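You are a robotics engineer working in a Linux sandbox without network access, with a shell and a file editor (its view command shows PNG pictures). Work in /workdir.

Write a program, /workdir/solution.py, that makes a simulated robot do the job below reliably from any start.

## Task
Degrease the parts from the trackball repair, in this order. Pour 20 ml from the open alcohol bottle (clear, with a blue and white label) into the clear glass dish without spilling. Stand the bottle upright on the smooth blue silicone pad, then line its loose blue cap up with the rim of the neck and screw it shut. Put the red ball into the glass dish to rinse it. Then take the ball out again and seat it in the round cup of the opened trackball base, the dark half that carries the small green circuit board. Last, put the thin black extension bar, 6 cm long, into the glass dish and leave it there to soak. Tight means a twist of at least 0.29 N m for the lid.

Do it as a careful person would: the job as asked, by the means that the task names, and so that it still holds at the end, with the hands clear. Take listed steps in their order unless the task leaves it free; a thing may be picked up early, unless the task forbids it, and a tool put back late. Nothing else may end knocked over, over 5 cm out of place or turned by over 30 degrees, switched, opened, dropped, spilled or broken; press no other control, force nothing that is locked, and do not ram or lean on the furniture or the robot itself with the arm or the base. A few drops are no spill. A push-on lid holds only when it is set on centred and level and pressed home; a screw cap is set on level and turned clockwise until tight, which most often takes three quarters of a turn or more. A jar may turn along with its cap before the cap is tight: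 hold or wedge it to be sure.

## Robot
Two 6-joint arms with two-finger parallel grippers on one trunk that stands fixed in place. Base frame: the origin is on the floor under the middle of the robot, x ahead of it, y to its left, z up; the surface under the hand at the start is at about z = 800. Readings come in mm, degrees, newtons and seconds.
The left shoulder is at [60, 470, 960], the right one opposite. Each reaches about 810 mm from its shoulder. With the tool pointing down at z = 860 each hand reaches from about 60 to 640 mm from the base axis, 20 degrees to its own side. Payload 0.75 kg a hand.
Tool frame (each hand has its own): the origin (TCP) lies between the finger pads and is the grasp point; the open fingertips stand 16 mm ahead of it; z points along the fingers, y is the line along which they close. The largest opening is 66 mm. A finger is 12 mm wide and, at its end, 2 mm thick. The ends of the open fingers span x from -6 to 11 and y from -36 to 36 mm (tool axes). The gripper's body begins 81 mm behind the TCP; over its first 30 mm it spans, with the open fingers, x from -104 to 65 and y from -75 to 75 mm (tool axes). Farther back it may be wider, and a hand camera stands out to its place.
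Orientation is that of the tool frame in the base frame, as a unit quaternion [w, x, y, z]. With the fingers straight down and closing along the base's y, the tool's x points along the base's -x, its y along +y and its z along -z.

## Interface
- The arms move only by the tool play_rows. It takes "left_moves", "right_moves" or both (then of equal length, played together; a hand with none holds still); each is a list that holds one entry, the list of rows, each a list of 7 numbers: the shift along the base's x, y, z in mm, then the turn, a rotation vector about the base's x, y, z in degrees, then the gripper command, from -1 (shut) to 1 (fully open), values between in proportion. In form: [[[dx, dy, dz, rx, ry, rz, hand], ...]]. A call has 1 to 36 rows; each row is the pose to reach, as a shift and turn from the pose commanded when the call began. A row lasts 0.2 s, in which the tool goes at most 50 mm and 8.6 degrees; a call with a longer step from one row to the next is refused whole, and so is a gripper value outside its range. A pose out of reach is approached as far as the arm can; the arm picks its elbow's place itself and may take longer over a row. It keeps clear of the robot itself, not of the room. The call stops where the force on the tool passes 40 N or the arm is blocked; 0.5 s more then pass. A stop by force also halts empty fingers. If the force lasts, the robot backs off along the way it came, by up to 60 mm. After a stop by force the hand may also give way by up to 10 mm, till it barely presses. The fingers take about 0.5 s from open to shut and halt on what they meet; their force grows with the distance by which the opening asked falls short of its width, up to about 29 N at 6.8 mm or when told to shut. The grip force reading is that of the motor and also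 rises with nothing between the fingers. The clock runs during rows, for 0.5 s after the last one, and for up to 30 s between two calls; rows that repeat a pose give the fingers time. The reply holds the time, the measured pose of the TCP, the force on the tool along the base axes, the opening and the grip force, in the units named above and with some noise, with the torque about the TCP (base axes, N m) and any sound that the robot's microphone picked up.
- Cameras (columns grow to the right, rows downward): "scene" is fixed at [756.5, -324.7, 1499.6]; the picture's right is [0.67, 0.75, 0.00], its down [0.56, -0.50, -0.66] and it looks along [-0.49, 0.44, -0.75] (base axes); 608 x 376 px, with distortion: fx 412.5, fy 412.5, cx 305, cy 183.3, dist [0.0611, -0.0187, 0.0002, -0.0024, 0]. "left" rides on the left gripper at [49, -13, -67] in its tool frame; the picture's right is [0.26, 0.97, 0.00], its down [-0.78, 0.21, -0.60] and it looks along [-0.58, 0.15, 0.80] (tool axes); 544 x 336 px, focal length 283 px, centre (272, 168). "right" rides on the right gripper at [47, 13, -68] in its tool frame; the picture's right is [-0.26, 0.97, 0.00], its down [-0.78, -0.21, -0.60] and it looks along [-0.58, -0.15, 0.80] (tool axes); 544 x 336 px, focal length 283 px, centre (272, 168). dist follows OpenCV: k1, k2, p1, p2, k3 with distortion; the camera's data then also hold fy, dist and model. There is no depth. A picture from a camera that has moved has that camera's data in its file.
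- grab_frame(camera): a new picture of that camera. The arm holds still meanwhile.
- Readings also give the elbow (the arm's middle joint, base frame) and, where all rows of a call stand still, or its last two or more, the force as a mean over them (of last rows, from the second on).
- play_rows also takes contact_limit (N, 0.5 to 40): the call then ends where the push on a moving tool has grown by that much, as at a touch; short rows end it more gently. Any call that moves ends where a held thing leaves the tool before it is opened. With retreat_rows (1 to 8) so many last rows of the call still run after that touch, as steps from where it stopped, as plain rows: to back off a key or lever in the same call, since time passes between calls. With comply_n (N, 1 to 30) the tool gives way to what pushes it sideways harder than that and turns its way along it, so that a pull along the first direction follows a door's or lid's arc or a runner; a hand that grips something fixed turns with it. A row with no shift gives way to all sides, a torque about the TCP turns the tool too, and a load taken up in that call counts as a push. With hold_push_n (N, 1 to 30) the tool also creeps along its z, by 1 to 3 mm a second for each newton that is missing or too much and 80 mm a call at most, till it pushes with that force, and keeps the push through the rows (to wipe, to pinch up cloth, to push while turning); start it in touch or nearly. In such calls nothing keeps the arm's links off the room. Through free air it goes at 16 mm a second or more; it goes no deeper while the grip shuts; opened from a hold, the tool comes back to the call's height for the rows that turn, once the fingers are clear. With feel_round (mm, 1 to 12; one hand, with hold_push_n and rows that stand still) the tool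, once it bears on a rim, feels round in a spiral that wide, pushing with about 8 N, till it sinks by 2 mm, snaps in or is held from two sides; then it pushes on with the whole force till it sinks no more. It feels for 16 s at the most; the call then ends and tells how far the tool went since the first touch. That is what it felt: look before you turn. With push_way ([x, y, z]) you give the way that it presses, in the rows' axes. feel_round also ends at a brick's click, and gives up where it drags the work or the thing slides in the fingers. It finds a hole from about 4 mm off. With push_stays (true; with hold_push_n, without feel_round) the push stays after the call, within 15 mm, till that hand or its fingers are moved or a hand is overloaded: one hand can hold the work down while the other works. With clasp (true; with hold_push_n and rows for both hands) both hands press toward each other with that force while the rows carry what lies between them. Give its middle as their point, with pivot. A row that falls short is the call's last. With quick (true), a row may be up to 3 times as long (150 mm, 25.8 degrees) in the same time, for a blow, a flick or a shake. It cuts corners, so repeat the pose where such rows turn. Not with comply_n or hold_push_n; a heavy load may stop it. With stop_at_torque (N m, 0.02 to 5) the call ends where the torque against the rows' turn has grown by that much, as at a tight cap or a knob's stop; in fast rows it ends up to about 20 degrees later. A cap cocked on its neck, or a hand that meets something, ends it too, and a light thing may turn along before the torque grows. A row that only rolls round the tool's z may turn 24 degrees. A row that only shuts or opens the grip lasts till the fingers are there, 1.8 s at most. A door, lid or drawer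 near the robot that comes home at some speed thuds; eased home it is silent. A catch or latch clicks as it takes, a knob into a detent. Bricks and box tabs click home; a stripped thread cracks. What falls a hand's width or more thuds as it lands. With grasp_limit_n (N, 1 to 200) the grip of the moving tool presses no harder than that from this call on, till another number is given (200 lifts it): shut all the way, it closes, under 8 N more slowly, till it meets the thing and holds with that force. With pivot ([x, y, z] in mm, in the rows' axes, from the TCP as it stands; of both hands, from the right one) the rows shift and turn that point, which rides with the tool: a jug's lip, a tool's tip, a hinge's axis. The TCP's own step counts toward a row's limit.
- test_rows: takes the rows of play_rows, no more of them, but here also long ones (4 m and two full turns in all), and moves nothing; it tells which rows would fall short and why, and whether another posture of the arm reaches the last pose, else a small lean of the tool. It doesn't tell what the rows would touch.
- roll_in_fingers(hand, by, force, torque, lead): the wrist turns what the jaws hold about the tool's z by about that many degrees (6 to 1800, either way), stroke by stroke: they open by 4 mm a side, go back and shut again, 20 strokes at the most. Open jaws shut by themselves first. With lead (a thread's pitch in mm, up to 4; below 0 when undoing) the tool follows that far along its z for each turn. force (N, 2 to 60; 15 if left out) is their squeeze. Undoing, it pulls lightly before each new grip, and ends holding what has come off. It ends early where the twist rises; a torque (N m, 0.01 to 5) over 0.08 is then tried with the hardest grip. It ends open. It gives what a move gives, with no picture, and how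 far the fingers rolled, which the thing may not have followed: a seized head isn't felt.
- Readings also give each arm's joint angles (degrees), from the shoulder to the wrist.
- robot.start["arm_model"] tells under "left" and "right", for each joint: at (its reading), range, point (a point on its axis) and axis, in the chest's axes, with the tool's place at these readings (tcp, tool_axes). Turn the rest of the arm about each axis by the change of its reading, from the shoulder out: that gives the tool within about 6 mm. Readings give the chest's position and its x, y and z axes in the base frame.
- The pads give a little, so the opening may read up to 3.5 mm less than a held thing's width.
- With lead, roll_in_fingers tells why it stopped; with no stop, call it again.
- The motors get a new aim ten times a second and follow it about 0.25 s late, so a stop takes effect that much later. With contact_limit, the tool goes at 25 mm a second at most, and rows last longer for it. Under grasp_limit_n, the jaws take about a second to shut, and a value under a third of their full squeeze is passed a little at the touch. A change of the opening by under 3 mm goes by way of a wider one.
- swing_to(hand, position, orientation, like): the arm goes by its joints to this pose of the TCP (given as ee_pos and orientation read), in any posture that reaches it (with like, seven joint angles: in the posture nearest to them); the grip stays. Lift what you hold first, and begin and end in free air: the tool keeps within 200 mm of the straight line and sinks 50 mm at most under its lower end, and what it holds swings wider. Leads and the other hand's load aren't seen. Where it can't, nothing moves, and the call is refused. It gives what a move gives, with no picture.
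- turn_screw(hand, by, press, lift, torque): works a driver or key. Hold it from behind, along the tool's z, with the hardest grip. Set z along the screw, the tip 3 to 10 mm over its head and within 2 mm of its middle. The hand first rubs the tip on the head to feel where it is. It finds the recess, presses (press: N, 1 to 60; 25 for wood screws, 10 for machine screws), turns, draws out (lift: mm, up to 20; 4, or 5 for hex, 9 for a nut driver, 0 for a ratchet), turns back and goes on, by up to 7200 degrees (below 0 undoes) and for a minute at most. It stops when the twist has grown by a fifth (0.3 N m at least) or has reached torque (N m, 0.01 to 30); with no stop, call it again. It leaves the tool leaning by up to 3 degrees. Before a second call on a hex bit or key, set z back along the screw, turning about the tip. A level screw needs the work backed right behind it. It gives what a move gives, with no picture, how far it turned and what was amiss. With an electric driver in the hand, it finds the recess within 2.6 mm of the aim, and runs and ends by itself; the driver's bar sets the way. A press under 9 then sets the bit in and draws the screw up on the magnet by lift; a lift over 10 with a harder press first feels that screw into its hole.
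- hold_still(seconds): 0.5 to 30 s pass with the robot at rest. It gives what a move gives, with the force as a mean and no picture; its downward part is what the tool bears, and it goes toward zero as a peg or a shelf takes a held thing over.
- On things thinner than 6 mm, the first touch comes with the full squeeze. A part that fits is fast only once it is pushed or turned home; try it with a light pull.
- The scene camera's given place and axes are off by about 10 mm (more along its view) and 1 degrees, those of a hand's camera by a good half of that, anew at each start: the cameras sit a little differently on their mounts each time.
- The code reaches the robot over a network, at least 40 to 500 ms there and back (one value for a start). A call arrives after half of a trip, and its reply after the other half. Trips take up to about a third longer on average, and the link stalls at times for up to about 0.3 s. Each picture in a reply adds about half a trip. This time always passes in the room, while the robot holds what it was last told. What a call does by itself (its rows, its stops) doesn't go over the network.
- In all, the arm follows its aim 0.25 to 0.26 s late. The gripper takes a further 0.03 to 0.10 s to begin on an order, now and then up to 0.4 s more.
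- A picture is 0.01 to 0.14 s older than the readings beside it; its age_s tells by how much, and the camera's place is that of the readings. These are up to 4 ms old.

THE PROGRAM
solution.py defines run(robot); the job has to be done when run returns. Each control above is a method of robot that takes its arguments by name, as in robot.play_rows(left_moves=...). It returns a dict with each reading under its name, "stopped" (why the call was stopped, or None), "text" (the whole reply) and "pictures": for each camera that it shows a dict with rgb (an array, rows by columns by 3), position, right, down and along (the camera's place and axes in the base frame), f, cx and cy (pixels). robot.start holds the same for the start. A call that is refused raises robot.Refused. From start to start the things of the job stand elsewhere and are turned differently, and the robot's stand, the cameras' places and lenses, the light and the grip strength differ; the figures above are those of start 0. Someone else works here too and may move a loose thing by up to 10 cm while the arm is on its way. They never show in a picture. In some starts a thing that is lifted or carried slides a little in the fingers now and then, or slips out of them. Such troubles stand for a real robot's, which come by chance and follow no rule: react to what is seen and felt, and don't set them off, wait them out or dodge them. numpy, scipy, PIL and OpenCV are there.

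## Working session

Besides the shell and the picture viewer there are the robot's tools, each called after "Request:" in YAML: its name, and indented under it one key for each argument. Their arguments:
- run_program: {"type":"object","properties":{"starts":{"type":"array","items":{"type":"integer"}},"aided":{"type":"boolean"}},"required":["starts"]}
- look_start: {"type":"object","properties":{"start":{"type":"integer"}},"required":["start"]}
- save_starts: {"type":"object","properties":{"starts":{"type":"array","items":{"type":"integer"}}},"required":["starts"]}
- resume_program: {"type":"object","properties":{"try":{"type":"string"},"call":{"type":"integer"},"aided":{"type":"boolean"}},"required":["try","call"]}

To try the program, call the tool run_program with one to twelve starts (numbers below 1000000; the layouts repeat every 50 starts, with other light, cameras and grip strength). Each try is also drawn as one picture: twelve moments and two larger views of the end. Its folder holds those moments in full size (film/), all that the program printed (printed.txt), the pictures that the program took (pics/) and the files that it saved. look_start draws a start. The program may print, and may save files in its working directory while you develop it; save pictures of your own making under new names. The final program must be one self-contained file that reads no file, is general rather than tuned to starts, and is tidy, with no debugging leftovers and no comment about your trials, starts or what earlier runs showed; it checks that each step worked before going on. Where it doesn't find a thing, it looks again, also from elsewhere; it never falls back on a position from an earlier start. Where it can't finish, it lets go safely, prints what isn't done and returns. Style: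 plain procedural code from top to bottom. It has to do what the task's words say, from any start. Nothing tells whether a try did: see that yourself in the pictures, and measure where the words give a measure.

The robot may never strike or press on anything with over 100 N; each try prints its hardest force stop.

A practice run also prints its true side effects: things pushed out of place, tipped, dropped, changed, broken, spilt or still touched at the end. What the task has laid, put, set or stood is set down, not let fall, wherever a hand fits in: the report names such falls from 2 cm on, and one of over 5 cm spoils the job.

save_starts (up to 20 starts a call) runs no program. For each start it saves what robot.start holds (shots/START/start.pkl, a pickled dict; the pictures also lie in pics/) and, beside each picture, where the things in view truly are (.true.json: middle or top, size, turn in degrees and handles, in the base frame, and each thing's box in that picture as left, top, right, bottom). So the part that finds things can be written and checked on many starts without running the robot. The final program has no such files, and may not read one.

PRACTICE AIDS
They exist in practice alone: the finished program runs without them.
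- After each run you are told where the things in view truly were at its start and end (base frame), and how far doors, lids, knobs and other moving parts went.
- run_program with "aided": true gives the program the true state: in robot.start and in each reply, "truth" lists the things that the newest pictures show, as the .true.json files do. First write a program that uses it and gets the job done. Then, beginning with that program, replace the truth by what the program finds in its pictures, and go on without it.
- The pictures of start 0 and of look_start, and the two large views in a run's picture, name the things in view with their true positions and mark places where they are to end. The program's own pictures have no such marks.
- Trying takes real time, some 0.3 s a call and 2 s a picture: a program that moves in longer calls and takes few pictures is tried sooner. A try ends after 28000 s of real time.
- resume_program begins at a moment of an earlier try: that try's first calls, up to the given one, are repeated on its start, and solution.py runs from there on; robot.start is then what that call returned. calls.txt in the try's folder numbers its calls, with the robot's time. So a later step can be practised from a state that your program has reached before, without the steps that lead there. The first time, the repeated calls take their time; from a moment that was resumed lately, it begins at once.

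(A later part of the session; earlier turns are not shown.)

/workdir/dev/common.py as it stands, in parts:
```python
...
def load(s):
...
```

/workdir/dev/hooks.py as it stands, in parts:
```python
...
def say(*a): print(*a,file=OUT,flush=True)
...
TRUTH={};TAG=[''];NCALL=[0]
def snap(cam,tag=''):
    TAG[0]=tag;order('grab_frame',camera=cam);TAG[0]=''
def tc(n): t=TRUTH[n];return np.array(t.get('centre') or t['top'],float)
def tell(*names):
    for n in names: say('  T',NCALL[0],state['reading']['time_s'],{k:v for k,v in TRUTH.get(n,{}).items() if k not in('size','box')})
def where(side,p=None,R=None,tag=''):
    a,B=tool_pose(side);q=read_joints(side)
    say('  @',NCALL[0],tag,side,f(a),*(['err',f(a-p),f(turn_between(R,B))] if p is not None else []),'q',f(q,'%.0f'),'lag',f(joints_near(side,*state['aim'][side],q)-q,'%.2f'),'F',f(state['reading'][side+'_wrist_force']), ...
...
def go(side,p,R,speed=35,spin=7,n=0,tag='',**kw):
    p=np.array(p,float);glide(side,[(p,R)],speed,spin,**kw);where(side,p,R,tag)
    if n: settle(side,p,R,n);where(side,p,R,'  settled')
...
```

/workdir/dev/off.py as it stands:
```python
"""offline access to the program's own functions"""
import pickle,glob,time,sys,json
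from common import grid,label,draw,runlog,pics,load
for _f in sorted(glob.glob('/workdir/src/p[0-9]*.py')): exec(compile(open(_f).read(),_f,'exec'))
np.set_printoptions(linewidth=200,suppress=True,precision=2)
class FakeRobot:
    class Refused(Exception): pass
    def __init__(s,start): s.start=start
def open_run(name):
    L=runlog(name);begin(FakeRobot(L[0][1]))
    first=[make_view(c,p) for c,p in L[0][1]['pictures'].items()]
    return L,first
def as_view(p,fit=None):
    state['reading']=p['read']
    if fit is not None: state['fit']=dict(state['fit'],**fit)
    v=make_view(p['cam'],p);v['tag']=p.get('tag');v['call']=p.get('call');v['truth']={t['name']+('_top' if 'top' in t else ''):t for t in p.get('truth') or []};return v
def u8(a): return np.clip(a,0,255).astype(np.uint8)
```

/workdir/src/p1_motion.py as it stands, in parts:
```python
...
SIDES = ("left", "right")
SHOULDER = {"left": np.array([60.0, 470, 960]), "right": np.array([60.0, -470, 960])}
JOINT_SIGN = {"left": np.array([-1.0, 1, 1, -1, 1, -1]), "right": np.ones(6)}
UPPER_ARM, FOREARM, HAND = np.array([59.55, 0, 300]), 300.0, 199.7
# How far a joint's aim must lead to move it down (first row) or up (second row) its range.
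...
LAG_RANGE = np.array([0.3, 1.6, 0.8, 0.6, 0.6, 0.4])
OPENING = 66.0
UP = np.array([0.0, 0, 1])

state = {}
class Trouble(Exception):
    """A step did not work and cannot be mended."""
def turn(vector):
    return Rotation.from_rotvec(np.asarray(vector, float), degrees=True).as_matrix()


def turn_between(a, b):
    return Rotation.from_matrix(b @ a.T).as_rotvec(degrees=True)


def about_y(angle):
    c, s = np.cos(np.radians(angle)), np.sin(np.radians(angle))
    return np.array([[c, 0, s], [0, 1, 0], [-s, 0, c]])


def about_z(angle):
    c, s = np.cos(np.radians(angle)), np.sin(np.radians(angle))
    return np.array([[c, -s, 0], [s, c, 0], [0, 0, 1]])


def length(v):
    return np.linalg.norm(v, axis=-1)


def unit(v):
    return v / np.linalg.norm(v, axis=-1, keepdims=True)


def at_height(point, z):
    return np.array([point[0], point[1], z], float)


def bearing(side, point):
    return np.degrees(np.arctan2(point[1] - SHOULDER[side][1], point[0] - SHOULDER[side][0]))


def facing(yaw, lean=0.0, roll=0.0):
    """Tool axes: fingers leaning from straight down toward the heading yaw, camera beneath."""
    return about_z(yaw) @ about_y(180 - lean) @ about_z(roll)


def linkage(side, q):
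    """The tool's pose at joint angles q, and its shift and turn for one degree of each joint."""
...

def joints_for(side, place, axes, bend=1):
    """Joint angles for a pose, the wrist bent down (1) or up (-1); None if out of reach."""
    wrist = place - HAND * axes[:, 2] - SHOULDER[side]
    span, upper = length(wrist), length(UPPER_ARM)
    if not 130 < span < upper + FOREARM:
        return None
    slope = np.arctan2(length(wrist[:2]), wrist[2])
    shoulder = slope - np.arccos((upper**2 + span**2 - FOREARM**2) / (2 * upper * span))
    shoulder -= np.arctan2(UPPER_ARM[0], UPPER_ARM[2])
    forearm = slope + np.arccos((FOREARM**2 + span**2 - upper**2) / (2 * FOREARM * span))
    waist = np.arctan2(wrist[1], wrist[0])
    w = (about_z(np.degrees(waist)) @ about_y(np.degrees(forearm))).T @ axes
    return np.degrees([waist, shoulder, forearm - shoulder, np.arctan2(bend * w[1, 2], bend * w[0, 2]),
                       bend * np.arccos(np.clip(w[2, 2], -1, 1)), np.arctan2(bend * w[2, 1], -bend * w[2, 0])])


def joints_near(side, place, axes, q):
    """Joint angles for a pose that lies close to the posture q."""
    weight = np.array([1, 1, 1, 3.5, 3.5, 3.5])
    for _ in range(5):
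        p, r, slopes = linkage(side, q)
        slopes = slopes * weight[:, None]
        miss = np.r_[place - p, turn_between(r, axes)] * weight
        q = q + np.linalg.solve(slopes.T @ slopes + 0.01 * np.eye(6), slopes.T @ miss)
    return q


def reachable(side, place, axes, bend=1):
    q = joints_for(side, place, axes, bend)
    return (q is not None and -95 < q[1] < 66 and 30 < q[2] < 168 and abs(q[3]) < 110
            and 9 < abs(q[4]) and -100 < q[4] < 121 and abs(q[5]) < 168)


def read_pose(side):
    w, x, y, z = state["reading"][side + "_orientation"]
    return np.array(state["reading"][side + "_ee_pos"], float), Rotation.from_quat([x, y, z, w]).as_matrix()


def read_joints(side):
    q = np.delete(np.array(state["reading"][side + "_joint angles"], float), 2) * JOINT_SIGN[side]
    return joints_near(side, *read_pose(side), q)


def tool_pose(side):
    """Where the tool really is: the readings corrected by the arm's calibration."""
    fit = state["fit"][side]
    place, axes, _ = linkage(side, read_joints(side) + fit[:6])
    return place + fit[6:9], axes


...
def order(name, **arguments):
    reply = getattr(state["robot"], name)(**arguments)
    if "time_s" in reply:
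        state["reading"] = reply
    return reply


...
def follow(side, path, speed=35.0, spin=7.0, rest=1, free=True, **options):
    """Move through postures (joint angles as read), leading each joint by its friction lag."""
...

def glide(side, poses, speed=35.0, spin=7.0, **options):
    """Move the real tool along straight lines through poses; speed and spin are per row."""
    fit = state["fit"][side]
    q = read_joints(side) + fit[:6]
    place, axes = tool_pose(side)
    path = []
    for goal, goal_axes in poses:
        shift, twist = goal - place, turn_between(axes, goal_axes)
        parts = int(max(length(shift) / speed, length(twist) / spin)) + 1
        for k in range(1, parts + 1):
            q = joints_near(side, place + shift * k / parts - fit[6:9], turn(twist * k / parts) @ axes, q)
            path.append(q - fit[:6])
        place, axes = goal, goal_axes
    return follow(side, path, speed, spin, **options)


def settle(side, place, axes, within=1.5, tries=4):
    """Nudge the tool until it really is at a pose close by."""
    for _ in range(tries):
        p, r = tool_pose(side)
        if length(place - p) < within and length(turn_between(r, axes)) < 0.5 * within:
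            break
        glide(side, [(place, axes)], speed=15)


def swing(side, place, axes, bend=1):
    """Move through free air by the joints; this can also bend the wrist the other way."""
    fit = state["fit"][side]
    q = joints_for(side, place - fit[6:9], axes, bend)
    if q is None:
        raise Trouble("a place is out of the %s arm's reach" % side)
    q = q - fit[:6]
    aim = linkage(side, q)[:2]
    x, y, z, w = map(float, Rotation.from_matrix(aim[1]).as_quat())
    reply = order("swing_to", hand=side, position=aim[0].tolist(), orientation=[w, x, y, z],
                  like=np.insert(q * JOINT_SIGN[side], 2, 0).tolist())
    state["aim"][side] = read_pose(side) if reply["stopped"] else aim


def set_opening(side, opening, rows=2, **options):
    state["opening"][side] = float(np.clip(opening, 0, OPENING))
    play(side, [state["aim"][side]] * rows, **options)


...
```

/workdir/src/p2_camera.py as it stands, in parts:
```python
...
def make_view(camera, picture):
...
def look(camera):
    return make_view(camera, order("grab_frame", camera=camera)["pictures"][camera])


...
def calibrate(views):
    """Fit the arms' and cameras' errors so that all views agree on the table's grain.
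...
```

```bash
cd /workdir/dev; python3 kin0.py 004_start0 004_start3 | cut -c1-420
```

```text
004_start0 left ('q', 'c') [0.37 0.43 0.63 0.07 0.06 0.06]
004_start0 left ('q', 'c', 'g') [0.39 0.44 0.51 0.07 0.07 0.05]
     q0=-0.58 q1=-0.89 q2=0.65 q3=1.81 q4=-0.87 q5=2.63 ct0=-5.51 cr0=-0.08 ct1=-2.37 cr1=-0.21 ct2=-8.41 cr2=-0.01 g1=0.04 g2=0.03 g3=-0.11 g4=0.14 g5=-1.10
004_start0 left ('q', 'c', 'g', 't') [0.3  0.39 0.45 0.06 0.06 0.05]
     q0=-0.58 q1=-0.22 q2=-0.04 q3=1.81 q4=-0.92 q5=2.64 ct0=-5.62 cr0=-0.08 ct1=-2.29 cr1=-0.20 ct2=-9.09 cr2=0.00 g1=0.00 g2=0.11 g3=-0.20 g4=-0.05 g5=-0.99 t0=-1.39 t1=1.40 t2=0.84
004_start0 left ('q', 'c', 'g', 't', 'r') [0.29 0.37 0.44 0.06 0.06 0.05]
004_start0 left ('q', 'c', 'g', 't', 'r', 'l', 'b') [0.28 0.38 0.41 0.06 0.06 0.05]
     q0=-0.55 q1=-0.07 q2=0.41 q3=1.94 q4=-0.99 q5=2.66 ct0=-5.63 cr0=-0.07 ct1=-2.24 cr1=-0.19 ct2=-9.19 cr2=0.00 g1=0.01 g2=0.01 g3=0.17 g4=0.12 g5=0.02 b3=-0.05 b4=-0.03 b5=-0.05 t0=-0.96 r0=-0.05 t1=2.11 r1=-0.24 t2=1.53 r2=0.01 l1=-0.47 l2=0.70
004_start0 right ('q', 'c') [0.47 0.78 1.17 0.08 0.13 0.08]
004_start0 right ('q', 'c', 'g') [0.57 0.71 1.06 0.09 0.12 0.08]
     q0=-0.92 q1=-1.48 q2=0.67 q3=3.32 q4=-1.60 q5=1.89 ct0=1.63 cr0=-0.11 ct1=7.62 cr1=-0.52 ct2=2.83 cr2=0.02 g1=0.04 g2=0.14 g3=0.31 g4=-0.34 g5=1.14
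004_start0 right ('q', 'c', 'g', 't') [0.38 0.69 0.87 0.08 0.09 0.09]
     q0=-1.03 q1=-0.53 q2=-0.42 q3=3.33 q4=-1.76 q5=1.77 ct0=1.43 cr0=-0.11 ct1=7.62 cr1=-0.51 ct2=2.45 cr2=0.04 g1=-0.00 g2=0.31 g3=0.21 g4=-0.58 g5=1.28 t0=-2.83 t1=-1.70 t2=2.20
004_start0 right ('q', 'c', 'g', 't', 'r') [0.44 0.61 0.88 0.07 0.09 0.06]
004_start0 right ('q', 'c', 'g', 't', 'r', 'l', 'b') [0.43 0.51 0.76 0.07 0.08 0.06]
     q0=-1.07 q1=-0.57 q2=-0.10 q3=3.14 q4=-1.64 q5=1.74 ct0=1.48 cr0=-0.10 ct1=7.68 cr1=-0.50 ct2=2.52 cr2=0.03 g1=0.01 g2=0.19 g3=0.13 g4=-0.11 g5=0.01 b3=0.00 b4=-0.08 b5=0.09 t0=-5.40 r0=0.22 t1=-2.46 r1=0.07 t2=1.14 r2=-0.01 l1=0.69 l2=2.25
004_start3 left ('q', 'c') [0.83 0.58 1.23 0.09 0.12 0.04]
004_start3 left ('q', 'c', 'g') [0.87 0.65 0.58 0.1  0.15 0.04]
     q0=-0.76 q1=-1.84 q2=1.36 q3=2.78 q4=-1.29 q5=-0.68 ct0=1.20 cr0=-0.45 ct1=-3.75 cr1=-0.07 ct2=-3.43 cr2=0.08 g1=0.09 g2=-0.04 g3=0.33 g4=0.42 g5=1.94
004_start3 left ('q', 'c', 'g', 't') [0.57 0.42 0.27 0.08 0.11 0.04]
     q0=-0.89 q1=-0.12 q2=-0.49 q3=2.77 q4=-1.37 q5=-0.85 ct0=0.89 cr0=-0.45 ct1=-3.53 cr1=-0.02 ct2=-5.35 cr2=0.03 g1=0.01 g2=0.19 g3=-0.08 g4=-0.09 g5=2.41 t0=-4.45 t1=2.91 t2=1.76
004_start3 left ('q', 'c', 'g', 't', 'r') [0.56 0.39 0.27 0.07 0.11 0.05]
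004_start3 left ('q', 'c', 'g', 't', 'r', 'l', 'b') [0.57 0.39 0.26 0.07 0.11 0.05]
     q0=-0.87 q1=0.11 q2=-0.36 q3=2.86 q4=-1.39 q5=-0.84 ct0=0.88 cr0=-0.43 ct1=-3.50 cr1=-0.01 ct2=-5.35 cr2=0.03 g1=0.00 g2=0.15 g3=0.15 g4=0.01 g5=0.03 b3=-0.04 b4=-0.03 b5=0.20 t0=-4.37 r0=-0.08 t1=3.62 r1=-0.20 t2=1.68 r2=0.01 l1=0.28 l2=0.41
004_start3 right ('q', 'c') [0.63 0.69 1.24 0.06 0.08 0.04]
004_start3 right ('q', 'c', 'g') [0.79 0.69 0.66 0.06 0.12 0.03]
     q0=-0.51 q1=-1.43 q2=2.25 q3=1.95 q4=-0.99 q5=0.15 ct0=-0.29 cr0=-0.69 ct1=2.94 cr1=0.02 ct2=-5.38 cr2=0.01 g1=0.07 g2=-0.39 g3=0.28 g4=0.56 g5=0.11
004_start3 right ('q', 'c', 'g', 't') [0.37 0.32 0.33 0.05 0.07 0.03]
     q0=-0.65 q1=-0.11 q2=0.40 q3=1.96 q4=-0.86 q5=0.05 ct0=-0.51 cr0=-0.68 ct1=2.94 cr1=0.05 ct2=-6.62 cr2=-0.02 g1=0.01 g2=-0.16 g3=0.05 g4=0.17 g5=0.49 t0=-4.00 t1=-2.44 t2=0.40
004_start3 right ('q', 'c', 'g', 't', 'r') [0.36 0.26 0.32 0.04 0.06 0.03]
004_start3 right ('q', 'c', 'g', 't', 'r', 'l', 'b') [0.33 0.19 0.3  0.04 0.05 0.03]
     q0=-0.65 q1=0.06 q2=0.69 q3=1.95 q4=-0.81 q5=0.05 ct0=-0.54 cr0=-0.68 ct1=2.96 cr1=0.04 ct2=-6.55 cr2=-0.02 g1=0.02 g2=-0.24 g3=-0.01 g4=0.10 g5=0.01 b3=0.02 b4=0.04 b5=0.03 t0=-4.47 r0=0.23 t1=-2.85 r1=-0.20 t2=-0.20 r2=-0.01 l1=0.39 l2=1.03
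```

```bash
cd /workdir/dev; cat vol.py; python3 - <<'E'
from common import *
st,tr=load(0);print(st['arm_model']['right']['range'])
rows=[]
for s in range(40):
    st,tr=load(s)
    y0=[tr[k]['centre'][1]-v for k,v in(('lid',20),('blue silicone pad',150),('trackball base',29)) if k in tr][0]
    b=tr.get('alcohol bottle');d=tr.get('glass dish')
    rows.append((y0,s,b and b['centre'][:2],b and b['yaw'],d and d['centre'][:2],np.round(st['left_ee_pos']),np.round(st['right_ee_pos'])))
for r in sorted(rows,key=lambda r:r[:2]): print(*r[:5])
E
```

```text
import numpy as np
def V(t,head=0,wall=1.0,floor=1.5):
    h=np.arange(floor,108,.1);r=np.interp(h,[0,70,75,80,90,93,108],[22,22,21,18.5,13,11.2,11.2])-wall
    t=np.radians(t);z0=108*np.cos(t)-r[-1]*np.sin(t)+head
    x=np.clip((z0-h*np.cos(t))/np.sin(t)/r,-1,1)
    return (r*r*(np.arccos(-x)+x*np.sqrt(1-x*x))).sum()*.1/1000
if __name__=='__main__':
    for t in range(70,92,2): print(t,[round(V(t,h),1) for h in (0,1,2,3)])
    print(np.pi*21**2*55.5/1000)
[[-175.0, 175.0], [-104.0, 70.0], [0.0, 0.0], [2.0, 178.0], [-175.0, 175.0], [-105.0, 126.0], [-175.0, 175.0]]
-50.0 1 [378.0, -20.0] -111.0 [396.0, -123.0]
-50.0 2 [313.0, -44.0] -7.0 [348.0, -249.0]
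-50.0 7 [297.0, -11.0] -60.0 [352.0, -186.0]
-50.0 12 [409.0, -30.0] 0.0 [401.0, -136.0]
-50.0 17 [240.0, -64.0] 1.0 [391.0, -173.0]
-50.0 24 [265.0, -38.0] -37.0 [407.0, -133.0]
-50.0 25 [335.0, -146.0] 143.0 [407.0, -271.0]
-50.0 32 [323.0, 5.0] -157.0 [383.0, -261.0]
-50.0 34 [399.0, -18.0] 10.0 [347.0, -185.0]
0.0 0 [317.0, 31.0] 1.0 [400.0, -87.0]
0.0 4 [296.0, -36.0] 4.0 [376.0, -146.0]
0.0 5 [309.0, -29.0] 148.0 [319.0, -145.0]
0.0 6 [357.0, -22.0] -71.0 [374.0, -172.0]
0.0 8 [327.0, -63.0] 75.0 [429.0, -80.0]
0.0 9 [264.0, 23.0] 80.0 [362.0, -157.0]
0.0 10 [278.0, -1.0] 128.0 [312.0, -120.0]
0.0 11 [304.0, 108.0] 137.0 [361.0, -143.0]
0.0 13 [312.0, 138.0] 120.0 [381.0, -140.0]
0.0 14 [291.0, 78.0] -65.0 [348.0, -110.0]
0.0 15 [354.0, -75.0] -169.0 [440.0, -90.0]
0.0 16 [384.0, 23.0] -126.0 [381.0, -149.0]
0.0 19 [350.0, -104.0] -132.0 [447.0, -60.0]
0.0 22 [368.0, 44.0] 12.0 [326.0, -118.0]
0.0 23 [331.0, -127.0] -90.0 [439.0, -66.0]
0.0 26 [270.0, -32.0] 42.0 [335.0, -159.0]
0.0 27 [353.0, -11.0] -33.0 [317.0, -129.0]
0.0 28 [280.0, 17.0] -8.0 [377.0, -134.0]
0.0 29 [279.0, 3.0] 153.0 [392.0, -69.0]
0.0 30 [372.0, 28.0] 14.0 [370.0, -107.0]
0.0 31 [365.0, 29.0] -90.0 [418.0, -94.0]
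0.0 33 [308.0, 40.0] 145.0 [339.0, -142.0]
0.0 35 [328.0, 2.0] 163.0 [324.0, -120.0]
0.0 36 [281.0, 18.0] -3.0 [341.0, -85.0]
0.0 38 [245.0, 67.0] 147.0 [297.0, -116.0]
50.0 3 [254.0, 117.0] -110.0 [391.0, -109.0]
50.0 18 [262.0, 95.0] -104.0 [310.0, -46.0]
50.0 20 [324.0, 168.0] 163.0 [388.0, -176.0]
50.0 21 [276.0, 129.0] -45.0 [391.0, -49.0]
50.0 37 [267.0, 37.0] 31.0 [369.0, -148.0]
50.0 39 [298.0, -3.0] 117.0 [413.0, -33.0]
```

```bash
cd /workdir; python3 - <<'E'
s=open('src/p1_motion.py').read()
a=s.index('def joints_for');b=s.index('def joints_near')
s=s[:a]+'''def joints_for(side, place, axes):
    """Joint angles for a pose, always with the wrist bent the same way; None if out of reach."""
    wrist = place - HAND * axes[:, 2] - SHOULDER[side]
    span, upper = length(wrist), length(UPPER_ARM)
    if not 130 < span < upper + FOREARM - 7:
        return None
    slope = np.arctan2(length(wrist[:2]), wrist[2])
    shoulder = slope - np.arccos((upper**2 + span**2 - FOREARM**2) / (2 * upper * span))
    shoulder -= np.arctan2(UPPER_ARM[0], UPPER_ARM[2])
    forearm = slope + np.arccos((FOREARM**2 + span**2 - upper**2) / (2 * FOREARM * span))
    waist = np.arctan2(wrist[1], wrist[0])
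    w = (about_z(np.degrees(waist)) @ about_y(np.degrees(forearm))).T @ axes
    return np.degrees([waist, shoulder, forearm - shoulder, np.arctan2(w[1, 2], w[0, 2]),
                       np.arccos(np.clip(w[2, 2], -1, 1)), np.arctan2(w[2, 1], -w[2, 0])])


'''+s[b:]
a=s.index('def reachable');b=s.index('def read_pose')
s=s[:a]+'''def reachable(side, place, axes):
    """Whether a pose keeps every joint off its limits and the wrist from straightening."""
    q = joints_for(side, place - state["fit"][side][6:9], axes)
    return q is not None and bool(np.all((JOINT_RANGE[0] < q) & (q < JOINT_RANGE[1])))


'''+s[b:]
s=s.replace('''UPPER_ARM, FOREARM''','''JOINT_RANGE = np.array([[-170, -95, 25, -160, 18, -168], [170, 67, 168, 160, 120, 168]])
UPPER_ARM, FOREARM''',1)
s=s.replace('OPENING = 66.0\n','OPENING = 66.0\nTRAVEL_HEIGHT = 975.0\n')
a=s.index('def glide');b=s.index('def settle')
s=s[:a]+'''def postures_along(side, q, poses, speed=35.0, spin=7.0):
    """Postures (as read) that lead the real tool from posture q along straight lines through poses."""
    fit = state["fit"][side]
    q = q + fit[:6]
    place, axes, _ = linkage(side, q)
    path = []
    for goal, goal_axes in poses:
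        shift, twist = goal - fit[6:9] - place, turn_between(axes, goal_axes)
        parts = int(max(length(shift) / speed, length(twist) / spin)) + 1
        for k in range(1, parts + 1):
            q = joints_near(side, place + shift * k / parts, turn(twist * k / parts) @ axes, q)
            path.append(q - fit[:6])
        place, axes = place + shift, goal_axes
    return path


def glide(side, poses, speed=35.0, spin=7.0, **options):
    """Move the real tool along straight lines through poses; speed and spin are per row."""
    return follow(side, postures_along(side, read_joints(side), poses, speed, spin), speed, spin, **options)


'''+s[b:]
a=s.index('def swing');b=s.index('def set_opening')
s=s[:a]+'''def aloft(side, place, axes):
    """The pose at travelling height over a pose, drawn in toward the shoulder as far as need be."""
    place = at_height(place, max(place[2], TRAVEL_HEIGHT))
    inward = unit(at_height(SHOULDER[side] - place, 0))
    for pull in range(0, 300, 10):
        if joints_for(side, place + pull * inward - state["fit"][side][6:9], axes) is not None:
            return place + pull * inward, axes
    raise Trouble("a place is out of the %s arm's reach" % side)


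def travel(side, place, axes, speed=35.0):
    """Go up, across by the joints, and down to a pose."""
    fit = state["fit"][side]
    over = aloft(side, place, axes)[0]
    path = postures_along(side, read_joints(side), [aloft(side, *tool_pose(side))], speed)
    start, end = path[-1], joints_for(side, over - fit[6:9], axes) - fit[:6]
    parts = int(max(length(linkage(side, start)[0] - over) / speed, abs(end - start).max() / 7)) + 1
    for q in np.linspace(start, end, parts + 1)[1:]:
        p, r, _ = linkage(side, q + fit[:6])
        path.append(joints_near(side, at_height(p, max(p[2], TRAVEL_HEIGHT - 10)), r, q + fit[:6]) - fit[:6])
    if not follow(side, path + postures_along(side, end, [(place, axes)], min(speed, 25)), speed):
        raise Trouble("the %s arm was stopped on its way" % side)


def park(side):
    travel(side, np.array([250, 0.8 * SHOULDER[side][1], 1060]), facing(-0.05 * SHOULDER[side][1]))


'''+s[b:]
open('src/p1_motion.py','w').write(s)
E
cat > dev/e7.py <<'E'
SURVEY = [((260, -250, 1080), 30, -10, 0), ((300, -100, 985), 15, 30, 0), ((400, -50, 985), -60, 0, 0),
          ((470, -30, 985), 45, 15, 0), ((450, -10, 1000), 50, 15, -110), ((430, -170, 1000), 160, 0, 0),
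          ((300, -130, 1040), 90, -10, 0), ((340, -220, 980), 95, 35, 0)]
def survey():
    views=[make_view(c,p) for c,p in state['robot'].start['pictures'].items()]
    park('right')
    for side,m in (('left',-1),('right',1)):
        for place,yaw,lean,roll in SURVEY:
            p,R=np.array(place,float)*[1,m,1],facing(m*yaw,lean,m*roll)
            travel(side,p,R);where(side,p,R,'survey');TAG[0]='survey';views.append(look(side))
        park(side)
    views.append(look('scene'));TAG[0]=''
    say(calibrate(views));say(state['fit'])
    return views
def view_pose(target,heading,down,dist):
    R=facing(heading,54-down);return target-R@np.array([47-.58*dist,0,-68+.81*dist]),R
def inspect(tag):
    b=tc('alcohol bottle');az=TRUTH['alcohol bottle']['yaw']+90;t=b+[0,0,-4]
    for off in (0,15,-15,30,-30,45,-45):
        for side in SIDES:
            P=[view_pose(t,az+180+off,d,135) for d in (45,28,14)]
            if all(reachable(side,*p) for p in P) and reachable(side,*aloft(side,*P[0])):
                travel(side,*P[0]);snap(side,tag)
                for p in P[1:]: go(side,*p);snap(side,tag)
                go(side,*P[0]);park(side);return
def dishpics(tag):
    d=tc('glass dish');h=bearing('right',d)-35
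    P=[view_pose(at_height(d,803),h,dn,150) for dn in (50,28)]
    if np.hypot(*(tc('alcohol bottle')-P[1][0])[:2])<130 or not all(reachable('right',*p) for p in P): return
    travel('right',*P[0]);snap('right',tag);go('right',*P[1]);snap('right',tag);go('right',*P[0]);park('right')
def exp(robot):
    survey();tell('alcohol bottle','glass dish')
    inspect('before');dishpics('dry')
    b=tc('alcohol bottle');d=tc('glass dish');S='right';L=55;H=58
    final=[81,83,79,85][int(b[0])%4];say('FINAL',final)
    def pose(mouth,psi,th):
        R=about_z(psi)@about_y(th);z=830+108*np.cos(np.radians(th))+22*np.sin(np.radians(th))
        return at_height(mouth,z)-R[:,2]*(108-H),R@facing(0,L)
    g=at_height(b,800+H)
    psi=[bearing(S,b)+o for o in (30,25,20,35,40,15) if reachable(S,g,facing(bearing(S,b)+o,L))][0];R=facing(psi,L);fw=about_z(psi)[:,0]
    travel(S,g-65*fw+[0,0,25],R);snap(S,'pregrasp');g=at_height(tc('alcohol bottle'),800+H)
    go(S,g,R,12,n=1.5);snap(S,'open');set_opening(S,0);where(S,g,R);snap(S,'held');tell('alcohol bottle')
    go(S,g+[0,0,35],R,12);snap(S,'held');tell('alcohol bottle')
    d=tc('glass dish');phi=bearing('left',d);ps=phi+90;m=d-8*about_z(ps)[:,0]
    o=view_pose(at_height(d-40*about_z(ps)[:,0],850),phi,30,235);say(reachable('left',*o));travel('left',*o);snap('left','dish')
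    P=[pose(g+(m-g)*t,psi+(ps-psi)*t,65*t) for t in np.linspace(0,1,9)[1:]];say([reachable(S,*p) for p in P])
    glide(S,P,15,4);where(S,*P[-1]);snap('left','pour');snap(S,'pour');tell('alcohol bottle')
    for th in [70,73]+list(range(75,final+1)):
        go(S,*pose(m,ps,th),5,1,tag=str(th));order('hold_still',seconds=1.5);snap('left','pour%d'%th);tell('alcohol bottle')
    for k in range(5):
        order('hold_still',seconds=6);snap('left','wait')
    snap(S,'pour');tell('alcohol bottle')
    s=at_height(tc('blue silicone pad_top')+[-10,-20,0],803+H)
    p1=[bearing(S,s)+o for o in (30,25,20,35,40,15) if reachable(S,s,facing(bearing(S,s)+o,L)) and reachable(S,s+[0,0,30],facing(bearing(S,s)+o,L))][0]
    go(S,*pose(m,ps,60),10,3);snap('left','after');park('left')
    P=[pose(m+(s-m)*t*t,ps+(p1-ps)*t,60*(1-t)) for t in np.linspace(0,1,9)[1:]];say([reachable(S,*p) for p in P])
    glide(S,P,15,4);R=facing(p1,L);go(S,s+[0,0,10],R,8,n=1.5);go(S,s-[0,0,2],R,4,free=False);tell('alcohol bottle');set_opening(S,66);tell('alcohol bottle')
    go(S,s-65*about_z(p1)[:,0]+[0,0,25],R,15);snap(S,'stood');park(S);tell('alcohol bottle')
    inspect('later');dishpics('wet')
E
cat > dev/mk.sh <<'E'
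#!/bin/bash
cd /workdir; cat src/p[0-9]*.py dev/hooks.py ${1:+dev/$1} > solution.py; python3 -m py_compile solution.py
E
chmod +x dev/mk.sh; dev/mk.sh e7.py; cd dev; python3 -c "
from off import *
exec(open('e7.py').read())
L,_=open_run('004_start0')
for p,y,l,r in SURVEY: print(reachable('right',np.array(p,float),facing(y,l,r)),joints_for('right',np.array(p,float),facing(y,l,r)))
"
```

```text
True [ 45.9   -5.45  93.09   2.79 101.97  16.24]
True [ 67.36   5.55 102.89 -28.64  55.7   65.42]
True [ 51.01  41.35  41.22  -0.    97.44 111.01]
True [47.21 44.72 36.33 -0.58 83.95  2.2 ]
True [  49.68   47.06   29.03    0.08   88.91 -110.31]
True [  39.04   24.02   67.91    0.     88.07 -120.96]
True [ 57.36  17.08  71.51  -5.45  99.81 -33.18]
True [ 25.11  -2.8  116.16  38.64  59.61 -87.93]
```

Request:
run_program:
  starts: [0,1,9]
  aided: true

```text
start 0: the program ran to its end; ended at 284 s after 139 calls; force stops 0; side effects: none; picture: runs/013_start0/film.png
truly, at the start (base frame, mm): alcohol bottle middle [317.0, 31.0, 854.0], turned 1.0 degrees; glass dish middle [400.0, -87.0, 811.0], turned -70.0 degrees; blue silicone pad top [420.0, 150.0, 803.0], turned -90.0 degrees; red trackball ball middle [500.0, -190.0, 824.0], turned -90.0 degrees; trackball's ball cup top [591.0, 45.0, 807.0], turned -90.0 degrees; black extension bar middle [558.0, -50.0, 807.0], turned -90.0 degrees; blue silicone pad middle [420.0, 150.0, 801.0], turned -90.0 degrees; small white dish middle [500.0, -190.0, 810.0], turned -90.0 degrees; battery test button middle [512.0, -250.0, 819.0], slid to -0.0 (shut 0.0, open 2.0); lid middle [460.0, 20.0, 808.0], turned -90.0 degrees; battery tester middle [550.0, -250.0, 816.0], turned -90.0 degrees; cooling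 fan rotor middle [560.0, -390.0, 810.0], turned to -0.0 degrees (shut 0.0, open 360.0); small cooling fan middle [560.0, -390.0, 809.0], turned -90.0 degrees; grey and purple screwdriver middle [645.0, -84.0, 814.0], turned 97.0 degrees; trackball base middle [614.0, 29.0, 814.0], turned -90.0 degrees; steel screw dish middle [665.0, -285.0, 809.0], turned -90.0 degrees
truly, at the end (base frame, mm): alcohol bottle middle [409.0, 119.0, 857.0], turned 3.0 degrees; glass dish middle [400.0, -87.0, 811.0], turned -70.0 degrees; blue silicone pad top [420.0, 150.0, 803.0], turned -90.0 degrees; red trackball ball middle [500.0, -190.0, 824.0], turned -90.0 degrees; trackball's ball cup top [591.0, 45.0, 807.0], turned -90.0 degrees; black extension bar middle [558.0, -50.0, 807.0], turned -90.0 degrees; battery test button middle [512.0, -250.0, 819.0], slid to -0.0 (shut 0.0, open 2.0); blue silicone pad middle [420.0, 150.0, 801.0], turned -90.0 degrees; cooling fan rotor middle [560.0, -390.0, 810.0], turned to -0.0 degrees (shut 0.0, open 360.0); small cooling fan middle [560.0, -390.0, 809.0], turned -90.0 degrees; small white dish middle [500.0, -190.0, 810.0], turned -90.0 degrees; battery tester middle [550.0, -250.0, 816.0], turned -90.0 degrees; battery charger middle [570.0, -530.0, 819.0], turned -90.0 degrees
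truly, parts that move: battery test button slides from 0 (shut) to 2 (open) mm: -0 at the start, -0 to -0 on the way, -0 at the end; cooling fan rotor turns from 0 (shut) to 360 (open) degrees: -0 at the start, -0 to -0 on the way, -0 at the end; crocodile clip jaw turns from 0 (shut) to 24 (open) degrees: -0 at the start, -0 to -0 on the way, -0 at the end; scroll wheel turns from 0 (shut) to 360 (open) degrees: 0 at the start, 0 to 0 on the way, 0 at the end; battery tester contact slides from 0 (shut) to 3 (open) mm: -0 at the start, -0 to -0 on the way, -0 at the end

start 1: the program ran to its end; ended at 239 s after 118 calls; force stops 0; side effects: none; picture: runs/013_start1/film.png
truly, at the start (base frame, mm): alcohol bottle middle [378.0, -20.0, 854.0], turned -111.0 degrees; glass dish middle [396.0, -123.0, 811.0], turned -119.0 degrees; blue silicone pad top [420.0, 100.0, 803.0], turned -90.0 degrees; red trackball ball middle [500.0, -240.0, 824.0], turned -90.0 degrees; trackball's ball cup top [591.0, -5.0, 807.0], turned -90.0 degrees; black extension bar middle [558.0, -100.0, 807.0], turned -90.0 degrees; blue silicone pad middle [420.0, 100.0, 801.0], turned -90.0 degrees; lid middle [460.0, -30.0, 808.0], turned -90.0 degrees; small white dish middle [500.0, -240.0, 810.0], turned -90.0 degrees; battery test button middle [512.0, -300.0, 819.0], slid to -0.0 (shut 0.0, open 2.0); battery tester middle [550.0, -300.0, 816.0], turned -90.0 degrees; trackball base middle [614.0, -21.0, 814.0], turned -90.0 degrees; green grid mat middle [651.0, 49.0, 801.0], turned -90.0 degrees; crocodile clip jaw middle [685.0, 97.0, 816.0], turned to -0.0 degrees (shut 0.0, open 24.0); steel crocodile clip middle [685.0, 99.0, 813.0], turned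 -90.0 degrees; grey and purple screwdriver middle [645.0, -134.0, 814.0], turned 97.0 degrees
truly, at the end (base frame, mm): alcohol bottle middle [405.0, 87.0, 857.0], turned -107.0 degrees; glass dish middle [396.0, -123.0, 811.0], turned -119.0 degrees; blue silicone pad top [420.0, 100.0, 803.0], turned -90.0 degrees; red trackball ball middle [500.0, -240.0, 824.0], turned -90.0 degrees; trackball's ball cup top [591.0, -5.0, 807.0], turned -90.0 degrees; black extension bar middle [558.0, -100.0, 807.0], turned -90.0 degrees; battery test button middle [512.0, -300.0, 819.0], slid to -0.0 (shut 0.0, open 2.0); small white dish middle [500.0, -240.0, 810.0], turned -90.0 degrees; battery tester middle [550.0, -300.0, 816.0], turned -90.0 degrees; cooling fan rotor middle [560.0, -440.0, 810.0], turned to -0.0 degrees (shut 0.0, open 360.0); small cooling fan middle [560.0, -440.0, 809.0], turned -90.0 degrees; blue silicone pad middle [420.0, 100.0, 801.0], turned -90.0 degrees
truly, parts that move: battery test button slides from 0 (shut) to 2 (open) mm: -0 at the start, -0 to -0 on the way, -0 at the end; crocodile clip jaw turns from 0 (shut) to 24 (open) degrees: -0 at the start, -0 to -0 on the way, -0 at the end; cooling fan rotor turns from 0 (shut) to 360 (open) degrees: -0 at the start, -0 to -0 on the way, -0 at the end; scroll wheel turns from 0 (shut) to 360 (open) degrees: 0 at the start, 0 to 0 on the way, 0 at the end

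start 9: the program ran to its end; ended at 136 s after 63 calls; force stops 1, the hardest at 48 N; side effects: alcohol is still touched; picture: runs/013_start9/film.png
truly, at the start (base frame, mm): alcohol bottle middle [264.0, 23.0, 854.0], turned 80.0 degrees; glass dish middle [362.0, -157.0, 811.0], turned -152.0 degrees; blue silicone pad top [420.0, 150.0, 803.0], turned -90.0 degrees; red trackball ball middle [500.0, -190.0, 824.0], turned -90.0 degrees; trackball's ball cup top [591.0, 45.0, 807.0], turned -90.0 degrees; black extension bar middle [558.0, -50.0, 807.0], turned -90.0 degrees; blue silicone pad middle [420.0, 150.0, 801.0], turned -90.0 degrees; lid middle [460.0, 20.0, 808.0], turned -90.0 degrees; trackball base middle [614.0, 29.0, 814.0], turned -90.0 degrees; small white dish middle [500.0, -190.0, 810.0], turned -90.0 degrees; battery test button middle [512.0, -250.0, 819.0], slid to -0.0 (shut 0.0, open 2.0); green grid mat middle [651.0, 99.0, 801.0], turned -90.0 degrees; crocodile clip jaw middle [685.0, 147.0, 816.0], turned to -0.0 degrees (shut 0.0, open 24.0); steel crocodile clip middle [685.0, 149.0, 813.0], turned -90.0 degrees; battery tester middle [550.0, -250.0, 816.0], turned -90.0 degrees; grey and purple screwdriver middle [645.0, -84.0, 814.0], turned 97.0 degrees
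truly, at the end (base frame, mm): alcohol bottle middle [281.0, 13.0, 882.0], turned 80.0 degrees; glass dish middle [362.0, -157.0, 811.0], turned -152.0 degrees; blue silicone pad top [420.0, 150.0, 803.0], turned -90.0 degrees; red trackball ball middle [500.0, -190.0, 824.0], turned -90.0 degrees; trackball's ball cup top [591.0, 45.0, 807.0], turned -90.0 degrees; black extension bar middle [558.0, -50.0, 807.0], turned -90.0 degrees; lid middle [460.0, 20.0, 808.0], turned -90.0 degrees; blue silicone pad middle [420.0, 150.0, 801.0], turned -90.0 degrees; small white dish middle [500.0, -190.0, 810.0], turned -90.0 degrees; trackball base middle [614.0, 29.0, 814.0], turned -90.0 degrees; battery test button middle [512.0, -250.0, 819.0], slid to -0.0 (shut 0.0, open 2.0); grey and purple screwdriver middle [645.0, -84.0, 814.0], turned 97.0 degrees; battery tester middle [550.0, -250.0, 816.0], turned -90.0 degrees; green grid mat middle [651.0, 99.0, 801.0], turned -90.0 degrees; crocodile clip jaw middle [685.0, 147.0, 816.0], turned to -0.0 degrees (shut 0.0, open 24.0); trackball top shell middle [713.0, 26.0, 820.0], turned -90.0 degrees
truly, parts that move: battery test button slides from 0 (shut) to 2 (open) mm: -0 at the start, -0 to -0 on the way, -0 at the end; crocodile clip jaw turns from 0 (shut) to 24 (open) degrees: -0 at the start, -0 to -0 on the way, -0 at the end; cooling fan rotor turns from 0 (shut) to 360 (open) degrees: -0 at the start, -0 to -0 on the way, -0 at the end; charge button slides from 0 (shut) to 2 (open) mm: -0 at the start, -0 to -0 on the way, -0 at the end; left charger contact slides from 0 (shut) to 3 (open) mm: -0 at the start, -0 to -0 on the way, -0 at the end; scroll wheel turns from 0 (shut) to 360 (open) degrees: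 0 at the start, 0 to 0 on the way, 0 at the end; battery tester contact slides from 0 (shut) to 3 (open) mm: -0 at the start, -0 to -0 on the way, -0 at the end
EXCEPTION                       ~~~~~~^^^^^^^^^^^
  File "solution.py", line 250, in travel
    raise Trouble("the %s arm was stopped on its way" % side)
<run_path>.Trouble: the left arm was stopped on its way
```

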